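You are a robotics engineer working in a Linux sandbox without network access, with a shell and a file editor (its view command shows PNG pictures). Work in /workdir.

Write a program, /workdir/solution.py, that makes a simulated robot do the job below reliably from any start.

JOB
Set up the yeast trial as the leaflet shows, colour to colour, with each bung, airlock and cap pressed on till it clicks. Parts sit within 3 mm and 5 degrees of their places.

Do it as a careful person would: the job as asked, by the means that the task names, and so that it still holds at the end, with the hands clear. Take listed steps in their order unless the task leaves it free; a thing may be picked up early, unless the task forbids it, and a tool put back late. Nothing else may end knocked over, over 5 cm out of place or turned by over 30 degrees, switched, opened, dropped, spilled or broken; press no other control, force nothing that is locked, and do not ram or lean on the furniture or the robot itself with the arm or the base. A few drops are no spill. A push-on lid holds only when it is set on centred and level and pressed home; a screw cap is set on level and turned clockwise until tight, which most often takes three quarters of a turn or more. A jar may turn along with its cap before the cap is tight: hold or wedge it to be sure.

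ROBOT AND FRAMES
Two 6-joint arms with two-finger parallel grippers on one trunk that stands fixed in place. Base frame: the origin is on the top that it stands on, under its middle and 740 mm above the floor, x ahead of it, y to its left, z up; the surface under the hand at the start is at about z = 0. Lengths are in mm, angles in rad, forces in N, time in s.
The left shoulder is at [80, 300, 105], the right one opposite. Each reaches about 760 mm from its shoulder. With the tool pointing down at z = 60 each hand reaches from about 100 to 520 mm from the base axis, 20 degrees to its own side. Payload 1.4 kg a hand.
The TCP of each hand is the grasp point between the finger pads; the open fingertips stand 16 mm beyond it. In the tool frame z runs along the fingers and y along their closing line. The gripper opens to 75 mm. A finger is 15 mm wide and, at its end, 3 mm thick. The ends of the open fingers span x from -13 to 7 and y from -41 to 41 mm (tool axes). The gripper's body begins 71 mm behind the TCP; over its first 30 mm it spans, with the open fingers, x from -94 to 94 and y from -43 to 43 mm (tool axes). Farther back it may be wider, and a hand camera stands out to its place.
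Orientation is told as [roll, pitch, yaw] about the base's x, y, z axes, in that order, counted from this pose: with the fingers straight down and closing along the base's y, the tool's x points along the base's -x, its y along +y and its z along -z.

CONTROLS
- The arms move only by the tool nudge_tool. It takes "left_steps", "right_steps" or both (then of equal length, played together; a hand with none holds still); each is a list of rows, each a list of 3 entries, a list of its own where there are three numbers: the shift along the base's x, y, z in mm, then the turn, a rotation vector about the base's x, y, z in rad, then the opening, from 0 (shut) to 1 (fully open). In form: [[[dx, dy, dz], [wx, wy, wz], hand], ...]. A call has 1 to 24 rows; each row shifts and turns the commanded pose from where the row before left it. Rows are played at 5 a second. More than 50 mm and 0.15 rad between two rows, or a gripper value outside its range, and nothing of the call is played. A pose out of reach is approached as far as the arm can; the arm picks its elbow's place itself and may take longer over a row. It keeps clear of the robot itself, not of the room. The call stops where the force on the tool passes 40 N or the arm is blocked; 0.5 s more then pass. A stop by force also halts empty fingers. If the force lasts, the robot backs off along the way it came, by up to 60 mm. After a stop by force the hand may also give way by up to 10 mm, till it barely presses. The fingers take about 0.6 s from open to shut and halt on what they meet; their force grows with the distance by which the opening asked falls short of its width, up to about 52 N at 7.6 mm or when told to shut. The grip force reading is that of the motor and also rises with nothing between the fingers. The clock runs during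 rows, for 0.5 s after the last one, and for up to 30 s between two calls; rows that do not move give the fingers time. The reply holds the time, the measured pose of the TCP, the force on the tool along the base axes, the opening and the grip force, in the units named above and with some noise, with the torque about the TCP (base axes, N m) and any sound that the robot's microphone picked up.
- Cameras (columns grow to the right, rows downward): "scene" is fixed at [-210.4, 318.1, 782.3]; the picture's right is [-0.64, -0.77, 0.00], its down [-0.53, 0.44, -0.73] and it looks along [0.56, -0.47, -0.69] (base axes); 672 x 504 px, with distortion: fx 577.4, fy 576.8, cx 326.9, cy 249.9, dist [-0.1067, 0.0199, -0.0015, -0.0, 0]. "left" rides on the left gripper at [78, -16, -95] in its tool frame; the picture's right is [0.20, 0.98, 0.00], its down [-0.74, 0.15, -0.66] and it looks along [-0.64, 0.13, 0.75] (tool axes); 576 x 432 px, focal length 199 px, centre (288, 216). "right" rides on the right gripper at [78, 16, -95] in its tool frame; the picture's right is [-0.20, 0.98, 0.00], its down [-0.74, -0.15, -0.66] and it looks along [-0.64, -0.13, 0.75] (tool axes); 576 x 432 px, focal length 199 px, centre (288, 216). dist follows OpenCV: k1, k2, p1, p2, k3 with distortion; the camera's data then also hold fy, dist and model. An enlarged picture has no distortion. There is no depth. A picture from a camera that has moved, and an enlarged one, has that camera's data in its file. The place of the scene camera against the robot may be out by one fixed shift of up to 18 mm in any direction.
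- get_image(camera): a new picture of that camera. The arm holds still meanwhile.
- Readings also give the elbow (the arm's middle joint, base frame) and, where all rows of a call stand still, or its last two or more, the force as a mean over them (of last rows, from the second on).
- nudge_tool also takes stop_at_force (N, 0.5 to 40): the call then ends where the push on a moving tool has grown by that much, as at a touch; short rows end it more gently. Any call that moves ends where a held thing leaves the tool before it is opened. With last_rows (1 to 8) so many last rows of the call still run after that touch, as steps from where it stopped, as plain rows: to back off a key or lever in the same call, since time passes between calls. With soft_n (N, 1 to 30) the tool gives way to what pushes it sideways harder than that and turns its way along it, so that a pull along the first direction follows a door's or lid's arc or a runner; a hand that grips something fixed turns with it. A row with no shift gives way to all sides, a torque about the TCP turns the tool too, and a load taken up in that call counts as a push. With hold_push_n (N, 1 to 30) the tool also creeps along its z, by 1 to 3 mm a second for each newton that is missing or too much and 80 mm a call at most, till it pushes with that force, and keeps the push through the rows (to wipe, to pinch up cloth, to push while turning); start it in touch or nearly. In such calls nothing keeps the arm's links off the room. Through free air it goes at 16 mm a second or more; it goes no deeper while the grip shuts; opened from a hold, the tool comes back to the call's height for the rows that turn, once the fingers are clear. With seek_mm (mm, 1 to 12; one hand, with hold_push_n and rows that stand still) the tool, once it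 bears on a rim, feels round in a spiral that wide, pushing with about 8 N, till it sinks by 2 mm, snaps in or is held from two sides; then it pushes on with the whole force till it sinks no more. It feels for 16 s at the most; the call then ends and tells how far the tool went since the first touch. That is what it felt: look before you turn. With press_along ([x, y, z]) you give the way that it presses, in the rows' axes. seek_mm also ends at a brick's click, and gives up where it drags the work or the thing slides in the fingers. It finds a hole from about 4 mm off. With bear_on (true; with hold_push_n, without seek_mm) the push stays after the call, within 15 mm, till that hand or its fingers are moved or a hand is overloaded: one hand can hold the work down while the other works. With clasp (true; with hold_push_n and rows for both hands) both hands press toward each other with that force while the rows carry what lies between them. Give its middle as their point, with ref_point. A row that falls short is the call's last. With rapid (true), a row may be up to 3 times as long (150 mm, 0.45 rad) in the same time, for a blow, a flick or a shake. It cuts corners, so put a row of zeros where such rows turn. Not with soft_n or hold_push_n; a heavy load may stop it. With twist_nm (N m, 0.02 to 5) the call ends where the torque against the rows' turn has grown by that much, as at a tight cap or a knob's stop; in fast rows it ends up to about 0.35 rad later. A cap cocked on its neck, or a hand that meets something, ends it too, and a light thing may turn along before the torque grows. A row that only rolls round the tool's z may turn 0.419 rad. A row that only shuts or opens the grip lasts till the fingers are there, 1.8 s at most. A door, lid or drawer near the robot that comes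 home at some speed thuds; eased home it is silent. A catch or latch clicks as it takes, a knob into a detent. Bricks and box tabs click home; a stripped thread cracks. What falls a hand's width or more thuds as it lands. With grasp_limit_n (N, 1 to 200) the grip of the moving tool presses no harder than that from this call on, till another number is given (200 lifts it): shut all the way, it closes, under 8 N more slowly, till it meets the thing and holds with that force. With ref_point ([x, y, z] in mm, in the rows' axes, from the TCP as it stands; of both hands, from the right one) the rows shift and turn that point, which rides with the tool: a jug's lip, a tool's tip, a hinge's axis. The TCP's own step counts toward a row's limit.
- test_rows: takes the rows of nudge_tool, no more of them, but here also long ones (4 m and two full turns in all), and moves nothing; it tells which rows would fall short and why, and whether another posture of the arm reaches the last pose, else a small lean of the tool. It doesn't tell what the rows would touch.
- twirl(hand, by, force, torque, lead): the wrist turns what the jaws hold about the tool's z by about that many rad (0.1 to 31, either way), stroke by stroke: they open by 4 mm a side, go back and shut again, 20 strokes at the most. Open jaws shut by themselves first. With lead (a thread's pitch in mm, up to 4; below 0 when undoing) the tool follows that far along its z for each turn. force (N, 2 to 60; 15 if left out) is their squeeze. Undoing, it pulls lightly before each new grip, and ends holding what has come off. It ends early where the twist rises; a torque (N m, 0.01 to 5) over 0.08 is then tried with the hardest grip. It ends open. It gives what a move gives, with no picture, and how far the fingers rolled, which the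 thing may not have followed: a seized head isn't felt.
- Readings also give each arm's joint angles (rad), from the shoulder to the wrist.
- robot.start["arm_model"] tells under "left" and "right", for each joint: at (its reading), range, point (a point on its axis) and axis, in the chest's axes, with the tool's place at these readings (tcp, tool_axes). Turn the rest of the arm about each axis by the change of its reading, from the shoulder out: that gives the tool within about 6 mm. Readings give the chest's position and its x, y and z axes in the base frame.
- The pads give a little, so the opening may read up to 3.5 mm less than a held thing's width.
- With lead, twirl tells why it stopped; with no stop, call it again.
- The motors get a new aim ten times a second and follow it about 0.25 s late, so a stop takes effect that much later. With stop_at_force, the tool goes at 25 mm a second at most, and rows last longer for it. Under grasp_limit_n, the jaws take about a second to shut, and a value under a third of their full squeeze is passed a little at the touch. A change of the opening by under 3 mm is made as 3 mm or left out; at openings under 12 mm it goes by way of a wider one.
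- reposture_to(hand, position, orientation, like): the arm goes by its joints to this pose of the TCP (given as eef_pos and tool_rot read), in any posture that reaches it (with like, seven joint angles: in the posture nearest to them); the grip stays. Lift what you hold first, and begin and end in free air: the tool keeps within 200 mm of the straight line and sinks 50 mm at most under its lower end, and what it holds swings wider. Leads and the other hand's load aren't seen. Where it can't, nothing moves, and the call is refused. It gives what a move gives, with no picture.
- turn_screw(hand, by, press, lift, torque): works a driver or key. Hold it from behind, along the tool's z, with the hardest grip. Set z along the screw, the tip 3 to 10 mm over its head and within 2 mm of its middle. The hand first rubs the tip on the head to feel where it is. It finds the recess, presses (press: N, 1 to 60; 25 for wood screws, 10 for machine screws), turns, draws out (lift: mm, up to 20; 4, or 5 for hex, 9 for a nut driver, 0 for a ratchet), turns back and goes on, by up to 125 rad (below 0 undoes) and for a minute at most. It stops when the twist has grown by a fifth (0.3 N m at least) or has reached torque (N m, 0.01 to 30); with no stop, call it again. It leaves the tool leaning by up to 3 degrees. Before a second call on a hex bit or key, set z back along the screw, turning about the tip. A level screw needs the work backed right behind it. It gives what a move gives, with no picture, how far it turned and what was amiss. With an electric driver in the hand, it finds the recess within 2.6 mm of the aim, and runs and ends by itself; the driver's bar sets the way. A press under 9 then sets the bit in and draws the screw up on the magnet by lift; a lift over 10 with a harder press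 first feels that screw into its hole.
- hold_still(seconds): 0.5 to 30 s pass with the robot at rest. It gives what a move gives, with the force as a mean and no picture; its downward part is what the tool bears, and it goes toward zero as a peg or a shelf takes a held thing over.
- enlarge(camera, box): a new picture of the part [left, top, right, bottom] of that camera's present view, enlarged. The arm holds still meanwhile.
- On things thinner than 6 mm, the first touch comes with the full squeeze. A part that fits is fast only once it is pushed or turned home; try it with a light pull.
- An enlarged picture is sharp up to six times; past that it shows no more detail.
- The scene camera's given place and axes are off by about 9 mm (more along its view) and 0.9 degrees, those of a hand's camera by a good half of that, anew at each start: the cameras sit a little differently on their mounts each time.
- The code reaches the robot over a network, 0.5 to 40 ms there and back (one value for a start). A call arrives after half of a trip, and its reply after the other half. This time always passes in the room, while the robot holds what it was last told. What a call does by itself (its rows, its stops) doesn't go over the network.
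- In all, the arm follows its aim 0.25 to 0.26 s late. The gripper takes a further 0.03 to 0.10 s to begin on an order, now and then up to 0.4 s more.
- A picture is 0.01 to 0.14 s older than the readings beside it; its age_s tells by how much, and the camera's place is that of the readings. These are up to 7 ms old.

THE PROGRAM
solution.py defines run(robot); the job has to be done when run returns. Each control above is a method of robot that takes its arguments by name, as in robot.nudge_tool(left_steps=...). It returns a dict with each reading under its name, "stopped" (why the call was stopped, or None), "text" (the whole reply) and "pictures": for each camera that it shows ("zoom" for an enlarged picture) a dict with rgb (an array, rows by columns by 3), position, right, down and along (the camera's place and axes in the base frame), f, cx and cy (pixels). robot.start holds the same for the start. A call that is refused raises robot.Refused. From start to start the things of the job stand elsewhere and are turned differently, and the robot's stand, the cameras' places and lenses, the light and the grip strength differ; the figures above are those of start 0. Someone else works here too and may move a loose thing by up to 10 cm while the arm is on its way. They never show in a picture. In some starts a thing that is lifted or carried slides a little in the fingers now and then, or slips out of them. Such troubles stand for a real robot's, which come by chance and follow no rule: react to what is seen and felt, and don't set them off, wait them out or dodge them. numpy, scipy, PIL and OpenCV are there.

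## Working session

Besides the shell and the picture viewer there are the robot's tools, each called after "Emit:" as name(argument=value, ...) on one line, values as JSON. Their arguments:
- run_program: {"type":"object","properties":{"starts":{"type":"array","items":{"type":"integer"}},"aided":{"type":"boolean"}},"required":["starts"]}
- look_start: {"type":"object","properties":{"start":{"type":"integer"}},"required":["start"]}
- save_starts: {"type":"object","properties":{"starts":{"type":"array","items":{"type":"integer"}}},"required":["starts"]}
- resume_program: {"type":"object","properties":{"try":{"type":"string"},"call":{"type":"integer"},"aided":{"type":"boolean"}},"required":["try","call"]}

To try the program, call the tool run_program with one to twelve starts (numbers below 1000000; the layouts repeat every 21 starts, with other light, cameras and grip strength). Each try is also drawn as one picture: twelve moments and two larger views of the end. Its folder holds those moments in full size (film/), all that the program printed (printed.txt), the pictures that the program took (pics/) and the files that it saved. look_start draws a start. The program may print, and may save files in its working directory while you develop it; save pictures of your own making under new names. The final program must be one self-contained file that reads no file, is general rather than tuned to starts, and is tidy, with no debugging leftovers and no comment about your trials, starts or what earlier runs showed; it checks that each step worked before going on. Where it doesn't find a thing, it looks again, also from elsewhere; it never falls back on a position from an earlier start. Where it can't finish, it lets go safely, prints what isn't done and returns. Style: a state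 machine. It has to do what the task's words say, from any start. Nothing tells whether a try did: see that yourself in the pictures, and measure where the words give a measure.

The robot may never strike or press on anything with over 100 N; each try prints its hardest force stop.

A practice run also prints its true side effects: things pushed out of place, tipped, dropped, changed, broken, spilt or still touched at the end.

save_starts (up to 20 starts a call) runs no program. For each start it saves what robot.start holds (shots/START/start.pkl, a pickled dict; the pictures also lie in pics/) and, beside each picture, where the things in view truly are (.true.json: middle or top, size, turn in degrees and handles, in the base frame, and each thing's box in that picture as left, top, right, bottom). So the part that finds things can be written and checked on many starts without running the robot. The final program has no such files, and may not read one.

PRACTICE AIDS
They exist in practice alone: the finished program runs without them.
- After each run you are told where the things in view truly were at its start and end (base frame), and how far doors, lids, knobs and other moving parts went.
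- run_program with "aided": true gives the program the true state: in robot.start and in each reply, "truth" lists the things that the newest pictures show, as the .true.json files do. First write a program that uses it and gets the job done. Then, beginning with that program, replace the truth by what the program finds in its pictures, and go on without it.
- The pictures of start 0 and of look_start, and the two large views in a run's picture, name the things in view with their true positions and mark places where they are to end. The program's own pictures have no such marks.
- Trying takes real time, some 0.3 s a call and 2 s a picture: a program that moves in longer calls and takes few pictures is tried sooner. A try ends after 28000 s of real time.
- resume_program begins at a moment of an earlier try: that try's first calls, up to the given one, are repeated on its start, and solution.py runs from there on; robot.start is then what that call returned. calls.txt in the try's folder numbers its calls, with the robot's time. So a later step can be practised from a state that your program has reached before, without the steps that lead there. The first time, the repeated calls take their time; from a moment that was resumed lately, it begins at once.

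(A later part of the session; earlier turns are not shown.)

Emit:
run_program(starts=[6318,8400,8402,8404,8406,8408,8410,8412,8413,8416,8418,8411])

```text
start 6318: the program ran to its end; ended at 1201 s after 961 calls; force stops 1, the hardest at 43 N; side effects: none; picture: runs/059_start6318/film.png
truly, at the start (base frame, mm): red trial bottle middle [127.0, -14.0, 64.0], turned -71.0 degrees; yellow trial bottle middle [476.0, -152.0, 64.0], turned 176.0 degrees; blue trial bottle middle [143.0, -203.0, 64.0], turned 121.0 degrees; red bung middle [213.0, 74.0, 14.0], turned 80.0 degrees; red airlock middle [345.0, -417.0, 17.0], turned -128.0 degrees; red dust cap middle [156.0, -597.0, 8.0], turned -176.0 degrees; yellow bung middle [226.0, -192.0, 14.0], turned 17.0 degrees; yellow airlock middle [375.0, -283.0, 40.0], turned 16.0 degrees; yellow dust cap middle [238.0, -600.0, 8.0], turned 96.0 degrees; blue bung middle [594.0, -4.0, 14.0], turned 172.0 degrees; blue airlock middle [401.0, -637.0, 17.0], turned -16.0 degrees; blue dust cap middle [258.0, -342.0, 8.0], turned -62.0 degrees; leaflet middle [623.0, -280.0, 133.0], turned -90.0 degrees; airlock stand middle [450.0, -490.0, 14.0], turned -90.0 degrees
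truly, at the end (base frame, mm): red trial bottle middle [371.0, -104.0, 72.0], turned -175.0 degrees; yellow trial bottle middle [371.0, -199.0, 72.0], turned 116.0 degrees; blue trial bottle middle [372.0, -296.0, 72.0], turned 104.0 degrees; red bung middle [371.0, -104.0, 136.0], turned 5.0 degrees; red airlock middle [371.0, -104.0, 170.0], turned 149.0 degrees; red dust cap middle [371.0, -104.0, 211.0], turned -123.0 degrees; yellow bung middle [371.0, -199.0, 136.0], turned 26.0 degrees; yellow airlock middle [371.0, -199.0, 170.0], turned 23.0 degrees; yellow dust cap middle [371.0, -198.0, 211.0], turned 123.0 degrees; blue bung middle [372.0, -296.0, 136.0], turned -76.0 degrees; blue airlock middle [372.0, -296.0, 170.0], turned -121.0 degrees; blue dust cap middle [372.0, -296.0, 211.0], turned -117.0 degrees
The yeast trial is set up.

start 8400: the program ran to its end; ended at 1036 s after 871 calls; force stops 0; side effects: none; picture: runs/059_start8400/film.png
truly, at the start (base frame, mm): red trial bottle middle [459.0, -103.0, 64.0], turned -155.0 degrees; yellow trial bottle middle [185.0, -106.0, 64.0], turned 137.0 degrees; blue trial bottle middle [488.0, 103.0, 64.0], turned 128.0 degrees; red bung middle [247.0, 100.0, 14.0], turned 168.0 degrees; red airlock middle [212.0, -272.0, 17.0], turned -2.0 degrees; red dust cap middle [480.0, -287.0, 8.0], turned -167.0 degrees; yellow airlock middle [251.0, -398.0, 17.0], turned -98.0 degrees; yellow dust cap middle [516.0, -564.0, 8.0], turned 90.0 degrees; blue bung middle [485.0, 15.0, 14.0], turned -36.0 degrees; blue airlock middle [125.0, -527.0, 17.0], turned -154.0 degrees; blue dust cap middle [141.0, -388.0, 8.0], turned 52.0 degrees; airlock stand middle [450.0, -490.0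, 14.0], turned -90.0 degrees; leaflet middle [657.0, -184.0, 133.0], turned -84.0 degrees
truly, at the end (base frame, mm): red trial bottle middle [368.0, -104.0, 72.0], turned -167.0 degrees; yellow trial bottle middle [369.0, -200.0, 72.0], turned 58.0 degrees; blue trial bottle middle [371.0, -294.0, 72.0], turned 31.0 degrees; red bung middle [368.0, -104.0, 136.0], turned 13.0 degrees; red airlock middle [368.0, -104.0, 170.0], turned 164.0 degrees; red dust cap middle [368.0, -104.0, 211.0], turned 167.0 degrees; yellow airlock middle [369.0, -200.0, 170.0], turned 156.0 degrees; yellow dust cap middle [369.0, -200.0, 211.0], turned 144.0 degrees; blue airlock middle [371.0, -294.0, 170.0], turned 137.0 degrees; blue dust cap middle [370.0, -294.0, 211.0], turned -113.0 degrees; airlock stand middle [450.0, -490.0, 14.0], turned -90.0 degrees
The yeast trial is set up.

start 8402: the program ran to its end; ended at 969 s after 774 calls; force stops 0; side effects: none; picture: runs/059_start8402/film.png
truly, at the start (base frame, mm): red trial bottle middle [456.0, -10.0, 64.0], turned -45.0 degrees; yellow trial bottle middle [250.0, -185.0, 64.0], turned 119.0 degrees; blue trial bottle middle [214.0, -46.0, 64.0], turned 63.0 degrees; red bung middle [326.0, 342.0, 14.0], turned -154.0 degrees; red airlock middle [196.0, -400.0, 17.0], turned -99.0 degrees; red dust cap middle [574.0, -419.0, 8.0], turned 177.0 degrees; yellow bung middle [151.0, 36.0, 14.0], turned 180.0 degrees; yellow airlock middle [517.0, -249.0, 17.0], turned -86.0 degrees; yellow dust cap middle [341.0, -312.0, 8.0], turned 80.0 degrees; blue bung middle [456.0, 152.0, 14.0], turned -135.0 degrees; blue airlock middle [489.0, -135.0, 17.0], turned 29.0 degrees; blue dust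 cap middle [317.0, -436.0, 8.0], turned 72.0 degrees; airlock stand middle [450.0, -390.0, 14.0], turned -90.0 degrees; leaflet middle [676.0, -121.0, 133.0], turned -90.0 degrees
truly, at the end (base frame, mm): red trial bottle middle [371.0, -4.0, 72.0], turned -107.0 degrees; yellow trial bottle middle [369.0, -99.0, 72.0], turned 98.0 degrees; blue trial bottle middle [369.0, -195.0, 72.0], turned 5.0 degrees; red bung middle [371.0, -4.0, 136.0], turned 163.0 degrees; red airlock middle [371.0, -4.0, 170.0], turned 178.0 degrees; red dust cap middle [371.0, -4.0, 211.0], turned -128.0 degrees; yellow bung middle [369.0, -99.0, 136.0], turned 98.0 degrees; yellow airlock middle [369.0, -99.0, 170.0], turned 178.0 degrees; yellow dust cap middle [369.0, -99.0, 211.0], turned 42.0 degrees; blue bung middle [369.0, -195.0, 136.0], turned -175.0 degrees; blue airlock middle [369.0, -195.0, 170.0], turned 179.0 degrees; blue dust cap middle [369.0, -194.0, 211.0], turned 60.0 degrees
The yeast trial is set up.

start 8404: the program ran to its end; ended at 1020 s after 837 calls; force stops 0; side effects: none; picture: runs/059_start8404/film.png
truly, at the start (base frame, mm): red trial bottle middle [473.0, 71.0, 64.0], turned 106.0 degrees; yellow trial bottle middle [254.0, -142.0, 64.0], turned -173.0 degrees; blue trial bottle middle [587.0, 127.0, 64.0], turned 90.0 degrees; red bung middle [280.0, 86.0, 14.0], turned -132.0 degrees; red airlock middle [358.0, -511.0, 17.0], turned -36.0 degrees; red dust cap middle [592.0, -502.0, 8.0], turned 40.0 degrees; yellow bung middle [260.0, -303.0, 14.0], turned -50.0 degrees; yellow airlock middle [264.0, -406.0, 17.0], turned -106.0 degrees; yellow dust cap middle [380.0, -407.0, 8.0], turned -58.0 degrees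; blue bung middle [507.0, -153.0, 14.0], turned 39.0 degrees; blue airlock middle [482.0, -318.0, 17.0], turned -34.0 degrees; blue dust cap middle [218.0, -608.0, 8.0], turned 121.0 degrees; airlock stand middle [450.0, -490.0, 14.0], turned -90.0 degrees; leaflet middle [674.0, -200.0, 133.0], turned -90.0 degrees
truly, at the end (base frame, mm): red trial bottle middle [372.0, -104.0, 72.0], turned 43.0 degrees; yellow trial bottle middle [371.0, -200.0, 72.0], turned 172.0 degrees; blue trial bottle middle [371.0, -294.0, 72.0], turned -32.0 degrees; red bung middle [372.0, -104.0, 136.0], turned 133.0 degrees; red airlock middle [372.0, -104.0, 170.0], turned 153.0 degrees; red dust cap middle [371.0, -104.0, 211.0], turned 98.0 degrees; yellow bung middle [371.0, -200.0, 136.0], turned 172.0 degrees; yellow airlock middle [371.0, -200.0, 170.0], turned -124.0 degrees; yellow dust cap middle [371.0, -200.0, 211.0], turned 7.0 degrees; blue bung middle [371.0, -294.0, 136.0], turned -122.0 degrees; blue airlock middle [371.0, -294.0, 170.0], turned -117.0 degrees; blue dust cap middle [371.0, -294.0, 211.0], turned -121.0 degrees; airlock stand middle [450.0, -490.0, 14.0], turned -90.0 degrees
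APPROACH: the yellow bung is not where it was
The yeast trial is set up.

start 8406: the program ran to its end; ended at 919 s after 737 calls; force stops 0; side effects: none; picture: runs/059_start8406/film.png
truly, at the start (base frame, mm): red trial bottle middle [380.0, 233.0, 64.0], turned -47.0 degrees; yellow trial bottle middle [489.0, -40.0, 64.0], turned 38.0 degrees; blue trial bottle middle [285.0, -210.0, 64.0], turned -128.0 degrees; red bung middle [293.0, 156.0, 14.0], turned -103.0 degrees; red airlock middle [472.0, -157.0, 17.0], turned -73.0 degrees; red dust cap middle [443.0, -360.0, 8.0], turned -112.0 degrees; yellow bung middle [268.0, 53.0, 14.0], turned -156.0 degrees; yellow airlock middle [476.0, -230.0, 17.0], turned 132.0 degrees; yellow dust cap middle [509.0, -306.0, 8.0], turned -106.0 degrees; blue bung middle [168.0, 24.0, 14.0], turned 111.0 degrees; blue airlock middle [349.0, -634.0, 17.0], turned -65.0 degrees; blue dust cap middle [300.0, -445.0, 8.0], turned -63.0 degrees; airlock stand middle [450.0, -490.0, 14.0], turned -90.0 degrees; leaflet middle [666.0, -93.0, 133.0], turned -85.0 degrees
truly, at the end (base frame, mm): red trial bottle middle [369.0, -104.0, 72.0], turned -97.0 degrees; yellow trial bottle middle [372.0, -198.0, 72.0], turned 18.0 degrees; blue trial bottle middle [369.0, -294.0, 72.0], turned 169.0 degrees; red bung middle [369.0, -104.0, 136.0], turned 173.0 degrees; red airlock middle [369.0, -104.0, 170.0], turned 156.0 degrees; red dust cap middle [368.0, -104.0, 211.0], turned -84.0 degrees; yellow bung middle [372.0, -198.0, 136.0], turned 108.0 degrees; yellow airlock middle [371.0, -198.0, 170.0], turned 151.0 degrees; yellow dust cap middle [371.0, -198.0, 211.0], turned -119.0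 degrees; blue bung middle [369.0, -294.0, 136.0], turned -11.0 degrees; blue airlock middle [369.0, -294.0, 170.0], turned -125.0 degrees; blue dust cap middle [369.0, -294.0, 211.0], turned 15.0 degrees
The yeast trial is set up.

start 8408: the program ran to its end; ended at 1318 s after 993 calls; force stops 0; side effects: none; picture: runs/059_start8408/film.png
truly, at the start (base frame, mm): red trial bottle middle [164.0, 26.0, 64.0], turned -115.0 degrees; yellow trial bottle middle [-3.0, 165.0, 64.0], turned -108.0 degrees; blue trial bottle middle [357.0, -39.0, 64.0], turned 169.0 degrees; red bung middle [80.0, -75.0, 14.0], turned -41.0 degrees; red airlock middle [498.0, 200.0, 17.0], turned 139.0 degrees; red dust cap middle [755.0, 243.0, 8.0], turned -24.0 degrees; yellow bung middle [250.0, -140.0, 14.0], turned 160.0 degrees; yellow airlock middle [716.0, -58.0, 17.0], turned 124.0 degrees; yellow dust cap middle [473.0, -41.0, 8.0], turned -65.0 degrees; blue bung middle [333.0, 226.0, 14.0], turned 130.0 degrees; blue airlock middle [415.0, -131.0, 17.0], turned -22.0 degrees; blue dust cap middle [572.0, -34.0, 8.0], turned -148.0 degrees; leaflet middle [403.0, 374.0, 133.0], turned 1.0 degrees; airlock stand middle [690.0, 150.0, 14.0], turned 0.0 degrees
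truly, at the end (base frame, mm): red trial bottle middle [305.0, 70.0, 72.0], turned -172.0 degrees; yellow trial bottle middle [401.0, 71.0, 72.0], turned 138.0 degrees; blue trial bottle middle [495.0, 70.0, 72.0], turned 126.0 degrees; red bung middle [305.0, 70.0, 136.0], turned -172.0 degrees; red airlock middle [305.0, 70.0, 170.0], turned 100.0 degrees; red dust cap middle [304.0, 70.0, 211.0], turned -6.0 degrees; yellow bung middle [401.0, 71.0, 136.0], turned 138.0 degrees; yellow airlock middle [401.0, 70.0, 170.0], turned -73.0 degrees; yellow dust cap middle [401.0, 70.0, 211.0], turned -83.0 degrees; blue bung middle [495.0, 70.0, 136.0], turned 36.0 degrees; blue airlock middle [496.0, 71.0, 170.0], turned 94.0 degrees; blue dust cap middle [496.0, 71.0, 211.0], turned -81.0 degrees; leaflet middle [403.0, 374.0, 133.0], turned 1.0 degrees
GRIP: the right arm cannot reach there
CARRY: the yellow airlock cannot be put there the way it is held
CARRY: the yellow airlock cannot be put there the way it is held
The yeast trial is set up.

start 8410: the program ran to its end; ended at 988 s after 809 calls; force stops 0; side effects: none; picture: runs/059_start8410/film.png
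truly, at the start (base frame, mm): red trial bottle middle [491.0, -70.0, 64.0], turned -23.0 degrees; yellow trial bottle middle [407.0, 65.0, 64.0], turned 142.0 degrees; blue trial bottle middle [209.0, -161.0, 64.0], turned -105.0 degrees; red bung middle [363.0, 197.0, 14.0], turned 11.0 degrees; red airlock middle [302.0, -344.0, 17.0], turned 115.0 degrees; red dust cap middle [309.0, -559.0, 8.0], turned 111.0 degrees; yellow bung middle [511.0, -150.0, 14.0], turned 45.0 degrees; yellow airlock middle [397.0, -663.0, 17.0], turned 85.0 degrees; yellow dust cap middle [201.0, -243.0, 8.0], turned 40.0 degrees; blue bung middle [484.0, 60.0, 14.0], turned 14.0 degrees; blue airlock middle [536.0, -469.0, 17.0], turned -107.0 degrees; blue dust cap middle [165.0, -376.0, 8.0], turned 36.0 degrees; airlock stand middle [450.0, -490.0, 14.0], turned -90.0 degrees
truly, at the end (base frame, mm): red trial bottle middle [369.0, -107.0, 72.0], turned -70.0 degrees; yellow trial bottle middle [368.0, -200.0, 72.0], turned 42.0 degrees; blue trial bottle middle [369.0, -293.0, 72.0], turned -162.0 degrees; red bung middle [369.0, -106.0, 136.0], turned -70.0 degrees; red airlock middle [369.0, -106.0, 170.0], turned 117.0 degrees; red dust cap middle [369.0, -106.0, 211.0], turned 153.0 degrees; yellow bung middle [368.0, -200.0, 136.0], turned -48.0 degrees; yellow airlock middle [369.0, -200.0, 170.0], turned 156.0 degrees; yellow dust cap middle [369.0, -200.0, 211.0], turned 106.0 degrees; blue bung middle [369.0, -293.0, 136.0], turned -72.0 degrees; blue airlock middle [369.0, -293.0, 170.0], turned -113.0 degrees; blue dust cap middle [369.0, -293.0, 211.0], turned 172.0 degrees
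LIFT: the red airlock did not come away
CARRY: the red airlock cannot be put there the way it is held
The yeast trial is set up.

start 8412: the program ran to its end; ended at 947 s after 755 calls; force stops 0; side effects: none; picture: runs/059_start8412/film.png
truly, at the start (base frame, mm): red trial bottle middle [331.0, 31.0, 64.0], turned -38.0 degrees; yellow trial bottle middle [480.0, -86.0, 64.0], turned 168.0 degrees; blue trial bottle middle [304.0, 136.0, 64.0], turned -135.0 degrees; red bung middle [254.0, -40.0, 14.0], turned 5.0 degrees; red airlock middle [343.0, -649.0, 17.0], turned 17.0 degrees; red dust cap middle [471.0, -287.0, 8.0], turned -90.0 degrees; yellow bung middle [251.0, -356.0, 14.0], turned 16.0 degrees; yellow airlock middle [365.0, -438.0, 17.0], turned 46.0 degrees; yellow dust cap middle [532.0, -444.0, 8.0], turned -54.0 degrees; blue bung middle [190.0, 57.0, 14.0], turned 60.0 degrees; blue airlock middle [173.0, -524.0, 17.0], turned -59.0 degrees; blue dust cap middle [460.0, -348.0, 8.0], turned -10.0 degrees; airlock stand middle [450.0, -490.0, 14.0], turned -90.0 degrees; leaflet middle [650.0, -168.0, 133.0], turned -91.0 degrees
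truly, at the end (base frame, mm): red trial bottle middle [370.0, -104.0, 72.0], turned -64.0 degrees; yellow trial bottle middle [371.0, -199.0, 72.0], turned 126.0 degrees; blue trial bottle middle [370.0, -294.0, 72.0], turned 124.0 degrees; red bung middle [370.0, -104.0, 136.0], turned -64.0 degrees; red airlock middle [370.0, -104.0, 170.0], turned 170.0 degrees; yellow bung middle [371.0, -199.0, 136.0], turned -54.0 degrees; yellow airlock middle [371.0, -199.0, 170.0], turned -117.0 degrees; yellow dust cap middle [371.0, -199.0, 211.0], turned -21.0 degrees; blue bung middle [370.0, -294.0, 136.0], turned -56.0 degrees; blue airlock middle [370.0, -294.0, 170.0], turned -119.0 degrees; blue dust cap middle [370.0, -294.0, 211.0], turned -21.0 degrees
The yeast trial is set up.

start 8413: the program ran to its end; ended at 1201 s after 940 calls; force stops 0; side effects: none; picture: runs/059_start8413/film.png
truly, at the start (base frame, mm): red trial bottle middle [274.0, 360.0, 64.0], turned 97.0 degrees; yellow trial bottle middle [60.0, 112.0, 64.0], turned -94.0 degrees; blue trial bottle middle [366.0, 48.0, 64.0], turned 70.0 degrees; red bung middle [192.0, -11.0, 14.0], turned -117.0 degrees; red airlock middle [738.0, -345.0, 17.0], turned 165.0 degrees; red dust cap middle [615.0, -350.0, 8.0], turned -160.0 degrees; yellow bung middle [331.0, -168.0, 14.0], turned 4.0 degrees; yellow airlock middle [453.0, -354.0, 17.0], turned 179.0 degrees; yellow dust cap middle [389.0, -283.0, 8.0], turned -166.0 degrees; blue bung middle [376.0, 253.0, 14.0], turned -95.0 degrees; blue airlock middle [493.0, -54.0, 17.0], turned 131.0 degrees; blue dust cap middle [258.0, -263.0, 8.0], turned 22.0 degrees; airlock stand middle [665.0, -240.0,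 14.0], turned -45.0 degrees; leaflet middle [650.0, 28.0, 133.0], turned -53.0 degrees
truly, at the end (base frame, mm): red trial bottle middle [336.0, -24.0, 72.0], turned 13.0 degrees; yellow trial bottle middle [403.0, -90.0, 72.0], turned 128.0 degrees; blue trial bottle middle [469.0, -160.0, 72.0], turned 81.0 degrees; red bung middle [336.0, -24.0, 136.0], turned -167.0 degrees; red airlock middle [336.0, -24.0, 170.0], turned 115.0 degrees; red dust cap middle [336.0, -24.0, 211.0], turned -118.0 degrees; yellow bung middle [403.0, -90.0, 136.0], turned -52.0 degrees; yellow airlock middle [403.0, -90.0, 170.0], turned -104.0 degrees; yellow dust cap middle [403.0, -90.0, 211.0], turned -93.0 degrees; blue bung middle [469.0, -160.0, 136.0], turned 171.0 degrees; blue airlock middle [469.0, -160.0, 170.0], turned -41.0 degrees; blue dust cap middle [469.0, -161.0, 211.0], turned 84.0 degrees
APPROACH: the red airlock is not where it was
CARRY: the left arm was stopped on its way
CARRY: the right arm was stopped on its way
CARRY: the left arm was stopped on its way
LIFT: the blue cap did not come away
RECOVER: the blue cap is not between the fingers
The yeast trial is set up.

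start 8416: the program ran to its end; ended at 1347 s after 1100 calls; force stops 2, the hardest at 40 N; side effects: none; picture: runs/059_start8416/film.png
truly, at the start (base frame, mm): red trial bottle middle [342.0, 35.0, 64.0], turned 129.0 degrees; yellow trial bottle middle [495.0, -104.0, 64.0], turned -126.0 degrees; blue trial bottle middle [399.0, 141.0, 64.0], turned -30.0 degrees; red bung middle [231.0, -128.0, 14.0], turned -173.0 degrees; red airlock middle [511.0, -320.0, 17.0], turned 72.0 degrees; red dust cap middle [317.0, -533.0, 8.0], turned 109.0 degrees; yellow bung middle [214.0, 76.0, 14.0], turned -39.0 degrees; yellow airlock middle [487.0, -196.0, 17.0], turned -9.0 degrees; yellow dust cap middle [590.0, -504.0, 8.0], turned 94.0 degrees; blue bung middle [531.0, 21.0, 14.0], turned -149.0 degrees; blue airlock middle [531.0, -478.0, 17.0], turned 88.0 degrees; blue dust cap middle [302.0, -207.0, 8.0], turned 63.0 degrees; airlock stand middle [450.0, -490.0, 14.0], turned -90.0 degrees; leaflet middle [674.0, -200.0, 133.0], turned -90.0 degrees
truly, at the end (base frame, mm): red trial bottle middle [371.0, -104.0, 72.0], turned 99.0 degrees; yellow trial bottle middle [371.0, -199.0, 72.0], turned 147.0 degrees; blue trial bottle middle [371.0, -296.0, 72.0], turned 121.0 degrees; red bung middle [371.0, -104.0, 136.0], turned 99.0 degrees; red airlock middle [371.0, -104.0, 170.0], turned 170.0 degrees; red dust cap middle [371.0, -104.0, 211.0], turned -139.0 degrees; yellow bung middle [371.0, -199.0, 136.0], turned -123.0 degrees; yellow airlock middle [371.0, -199.0, 170.0], turned 138.0 degrees; yellow dust cap middle [371.0, -199.0, 211.0], turned 48.0 degrees; blue bung middle [371.0, -296.0, 136.0], turned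 121.0 degrees; blue airlock middle [371.0, -296.0, 170.0], turned 103.0 degrees; blue dust cap middle [371.0, -296.0, 211.0], turned 85.0 degrees; airlock stand middle [450.0, -490.0, 14.0], turned -90.0 degrees
CARRY: the right arm was stopped on its way
APPROACH: the yellow cap is not where it was
APPROACH: the yellow cap is not where it was
APPROACH: the yellow cap is not where it was
The yeast trial is set up.

start 8418: the program ran to its end; ended at 1154 s after 943 calls; force stops 0; side effects: none; picture: runs/059_start8418/film.png
truly, at the start (base frame, mm): red trial bottle middle [127.0, -14.0, 64.0], turned -71.0 degrees; yellow trial bottle middle [476.0, -152.0, 64.0], turned 176.0 degrees; blue trial bottle middle [143.0, -203.0, 64.0], turned 121.0 degrees; red bung middle [213.0, 74.0, 14.0], turned 80.0 degrees; red airlock middle [345.0, -417.0, 17.0], turned -128.0 degrees; yellow bung middle [226.0, -192.0, 14.0], turned 17.0 degrees; yellow airlock middle [375.0, -283.0, 40.0], turned 16.0 degrees; yellow dust cap middle [238.0, -600.0, 8.0], turned 96.0 degrees; blue bung middle [594.0, -4.0, 14.0], turned 172.0 degrees; blue airlock middle [401.0, -637.0, 17.0], turned -16.0 degrees; blue dust cap middle [258.0, -342.0, 8.0], turned -62.0 degrees; leaflet middle [623.0, -280.0, 133.0], turned -90.0 degrees; airlock stand middle [450.0, -490.0, 14.0], turned -90.0 degrees
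truly, at the end (base frame, mm): red trial bottle middle [369.0, -106.0, 72.0], turned 120.0 degrees; yellow trial bottle middle [371.0, -199.0, 72.0], turned -178.0 degrees; blue trial bottle middle [372.0, -293.0, 72.0], turned -136.0 degrees; red bung middle [369.0, -106.0, 136.0], turned -150.0 degrees; red airlock middle [369.0, -106.0, 170.0], turned 148.0 degrees; red dust cap middle [368.0, -105.0, 211.0], turned -129.0 degrees; yellow bung middle [371.0, -199.0, 136.0], turned 2.0 degrees; yellow airlock middle [371.0, -199.0, 170.0], turned 61.0 degrees; yellow dust cap middle [371.0, -199.0, 211.0], turned 124.0 degrees; blue bung middle [372.0, -293.0, 136.0], turned 44.0 degrees; blue airlock middle [372.0, -293.0, 170.0], turned -135.0 degrees; blue dust cap middle [372.0, -293.0, 211.0], turned -109.0 degrees
The yeast trial is set up.

start 8411: the program ran to its end; ended at 1044 s after 823 calls; force stops 0; side effects: none; picture: runs/059_start8411/film.png
truly, at the start (base frame, mm): red trial bottle middle [411.0, 103.0, 64.0], turned -49.0 degrees; yellow trial bottle middle [214.0, -253.0, 64.0], turned -119.0 degrees; blue trial bottle middle [276.0, 204.0, 64.0], turned 60.0 degrees; red bung middle [136.0, 6.0, 14.0], turned -28.0 degrees; red airlock middle [491.0, -28.0, 17.0], turned 167.0 degrees; red dust cap middle [285.0, -198.0, 8.0], turned 100.0 degrees; yellow bung middle [388.0, -290.0, 14.0], turned -139.0 degrees; yellow airlock middle [563.0, -135.0, 17.0], turned 111.0 degrees; yellow dust cap middle [607.0, -67.0, 8.0], turned -158.0 degrees; blue bung middle [194.0, 138.0, 14.0], turned 139.0 degrees; blue airlock middle [757.0, -342.0, 17.0], turned -155.0 degrees; blue dust cap middle [605.0, -311.0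, 8.0], turned 84.0 degrees; airlock stand middle [665.0, -240.0, 14.0], turned -45.0 degrees; leaflet middle [618.0, 123.0, 133.0], turned -45.0 degrees
truly, at the end (base frame, mm): red trial bottle middle [335.0, -24.0, 72.0], turned -120.0 degrees; yellow trial bottle middle [403.0, -91.0, 72.0], turned -84.0 degrees; blue trial bottle middle [471.0, -158.0, 72.0], turned -47.0 degrees; red bung middle [335.0, -24.0, 136.0], turned -120.0 degrees; red airlock middle [335.0, -24.0, 170.0], turned -166.0 degrees; red dust cap middle [335.0, -24.0, 211.0], turned 54.0 degrees; yellow bung middle [403.0, -91.0, 136.0], turned -174.0 degrees; yellow airlock middle [403.0, -91.0, 170.0], turned -133.0 degrees; yellow dust cap middle [402.0, -91.0, 211.0], turned 162.0 degrees; blue bung middle [471.0, -158.0, 136.0], turned 43.0 degrees; blue airlock middle [471.0, -158.0, 170.0], turned -147.0 degrees; blue dust cap middle [471.0, -158.0, 211.0], turned 100.0 degrees
GRIP: the right arm cannot reach there
The yeast trial is set up.
```

```bash
cd /workdir && cat > tmp/last2.py <<'E'
import sys,glob,cv2,numpy as np
d,n,out=sys.argv[1],int(sys.argv[2]),sys.argv[3];w=180
fs=sorted((int(f.split('/')[-1].split('_')[0]),f) for f in glob.glob(f'/workdir/runs/{d}/pics/*.png'))[-n:]
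ims=[]
for k,f in fs:
    im=cv2.resize(cv2.imread(f),(w,w*3//4),interpolation=cv2.INTER_AREA);cv2.putText(im,f.split('/')[-1][:-4],(2,12),0,.45,(0,255,255),1);ims.append(im)
while len(ims)%8: ims.append(ims[0]*0)
cv2.imwrite(out,np.vstack([np.hstack(ims[i:i+8]) for i in range(0,len(ims),8)]))
E
./py tmp/last2.py 059_start8412 32 tmp/a.png; ./py tmp/last2.py 059_start8413 56 tmp/b.png; ./py tmp/last2.py 059_start8416 80 tmp/c.png
```

```text
(no output)
```

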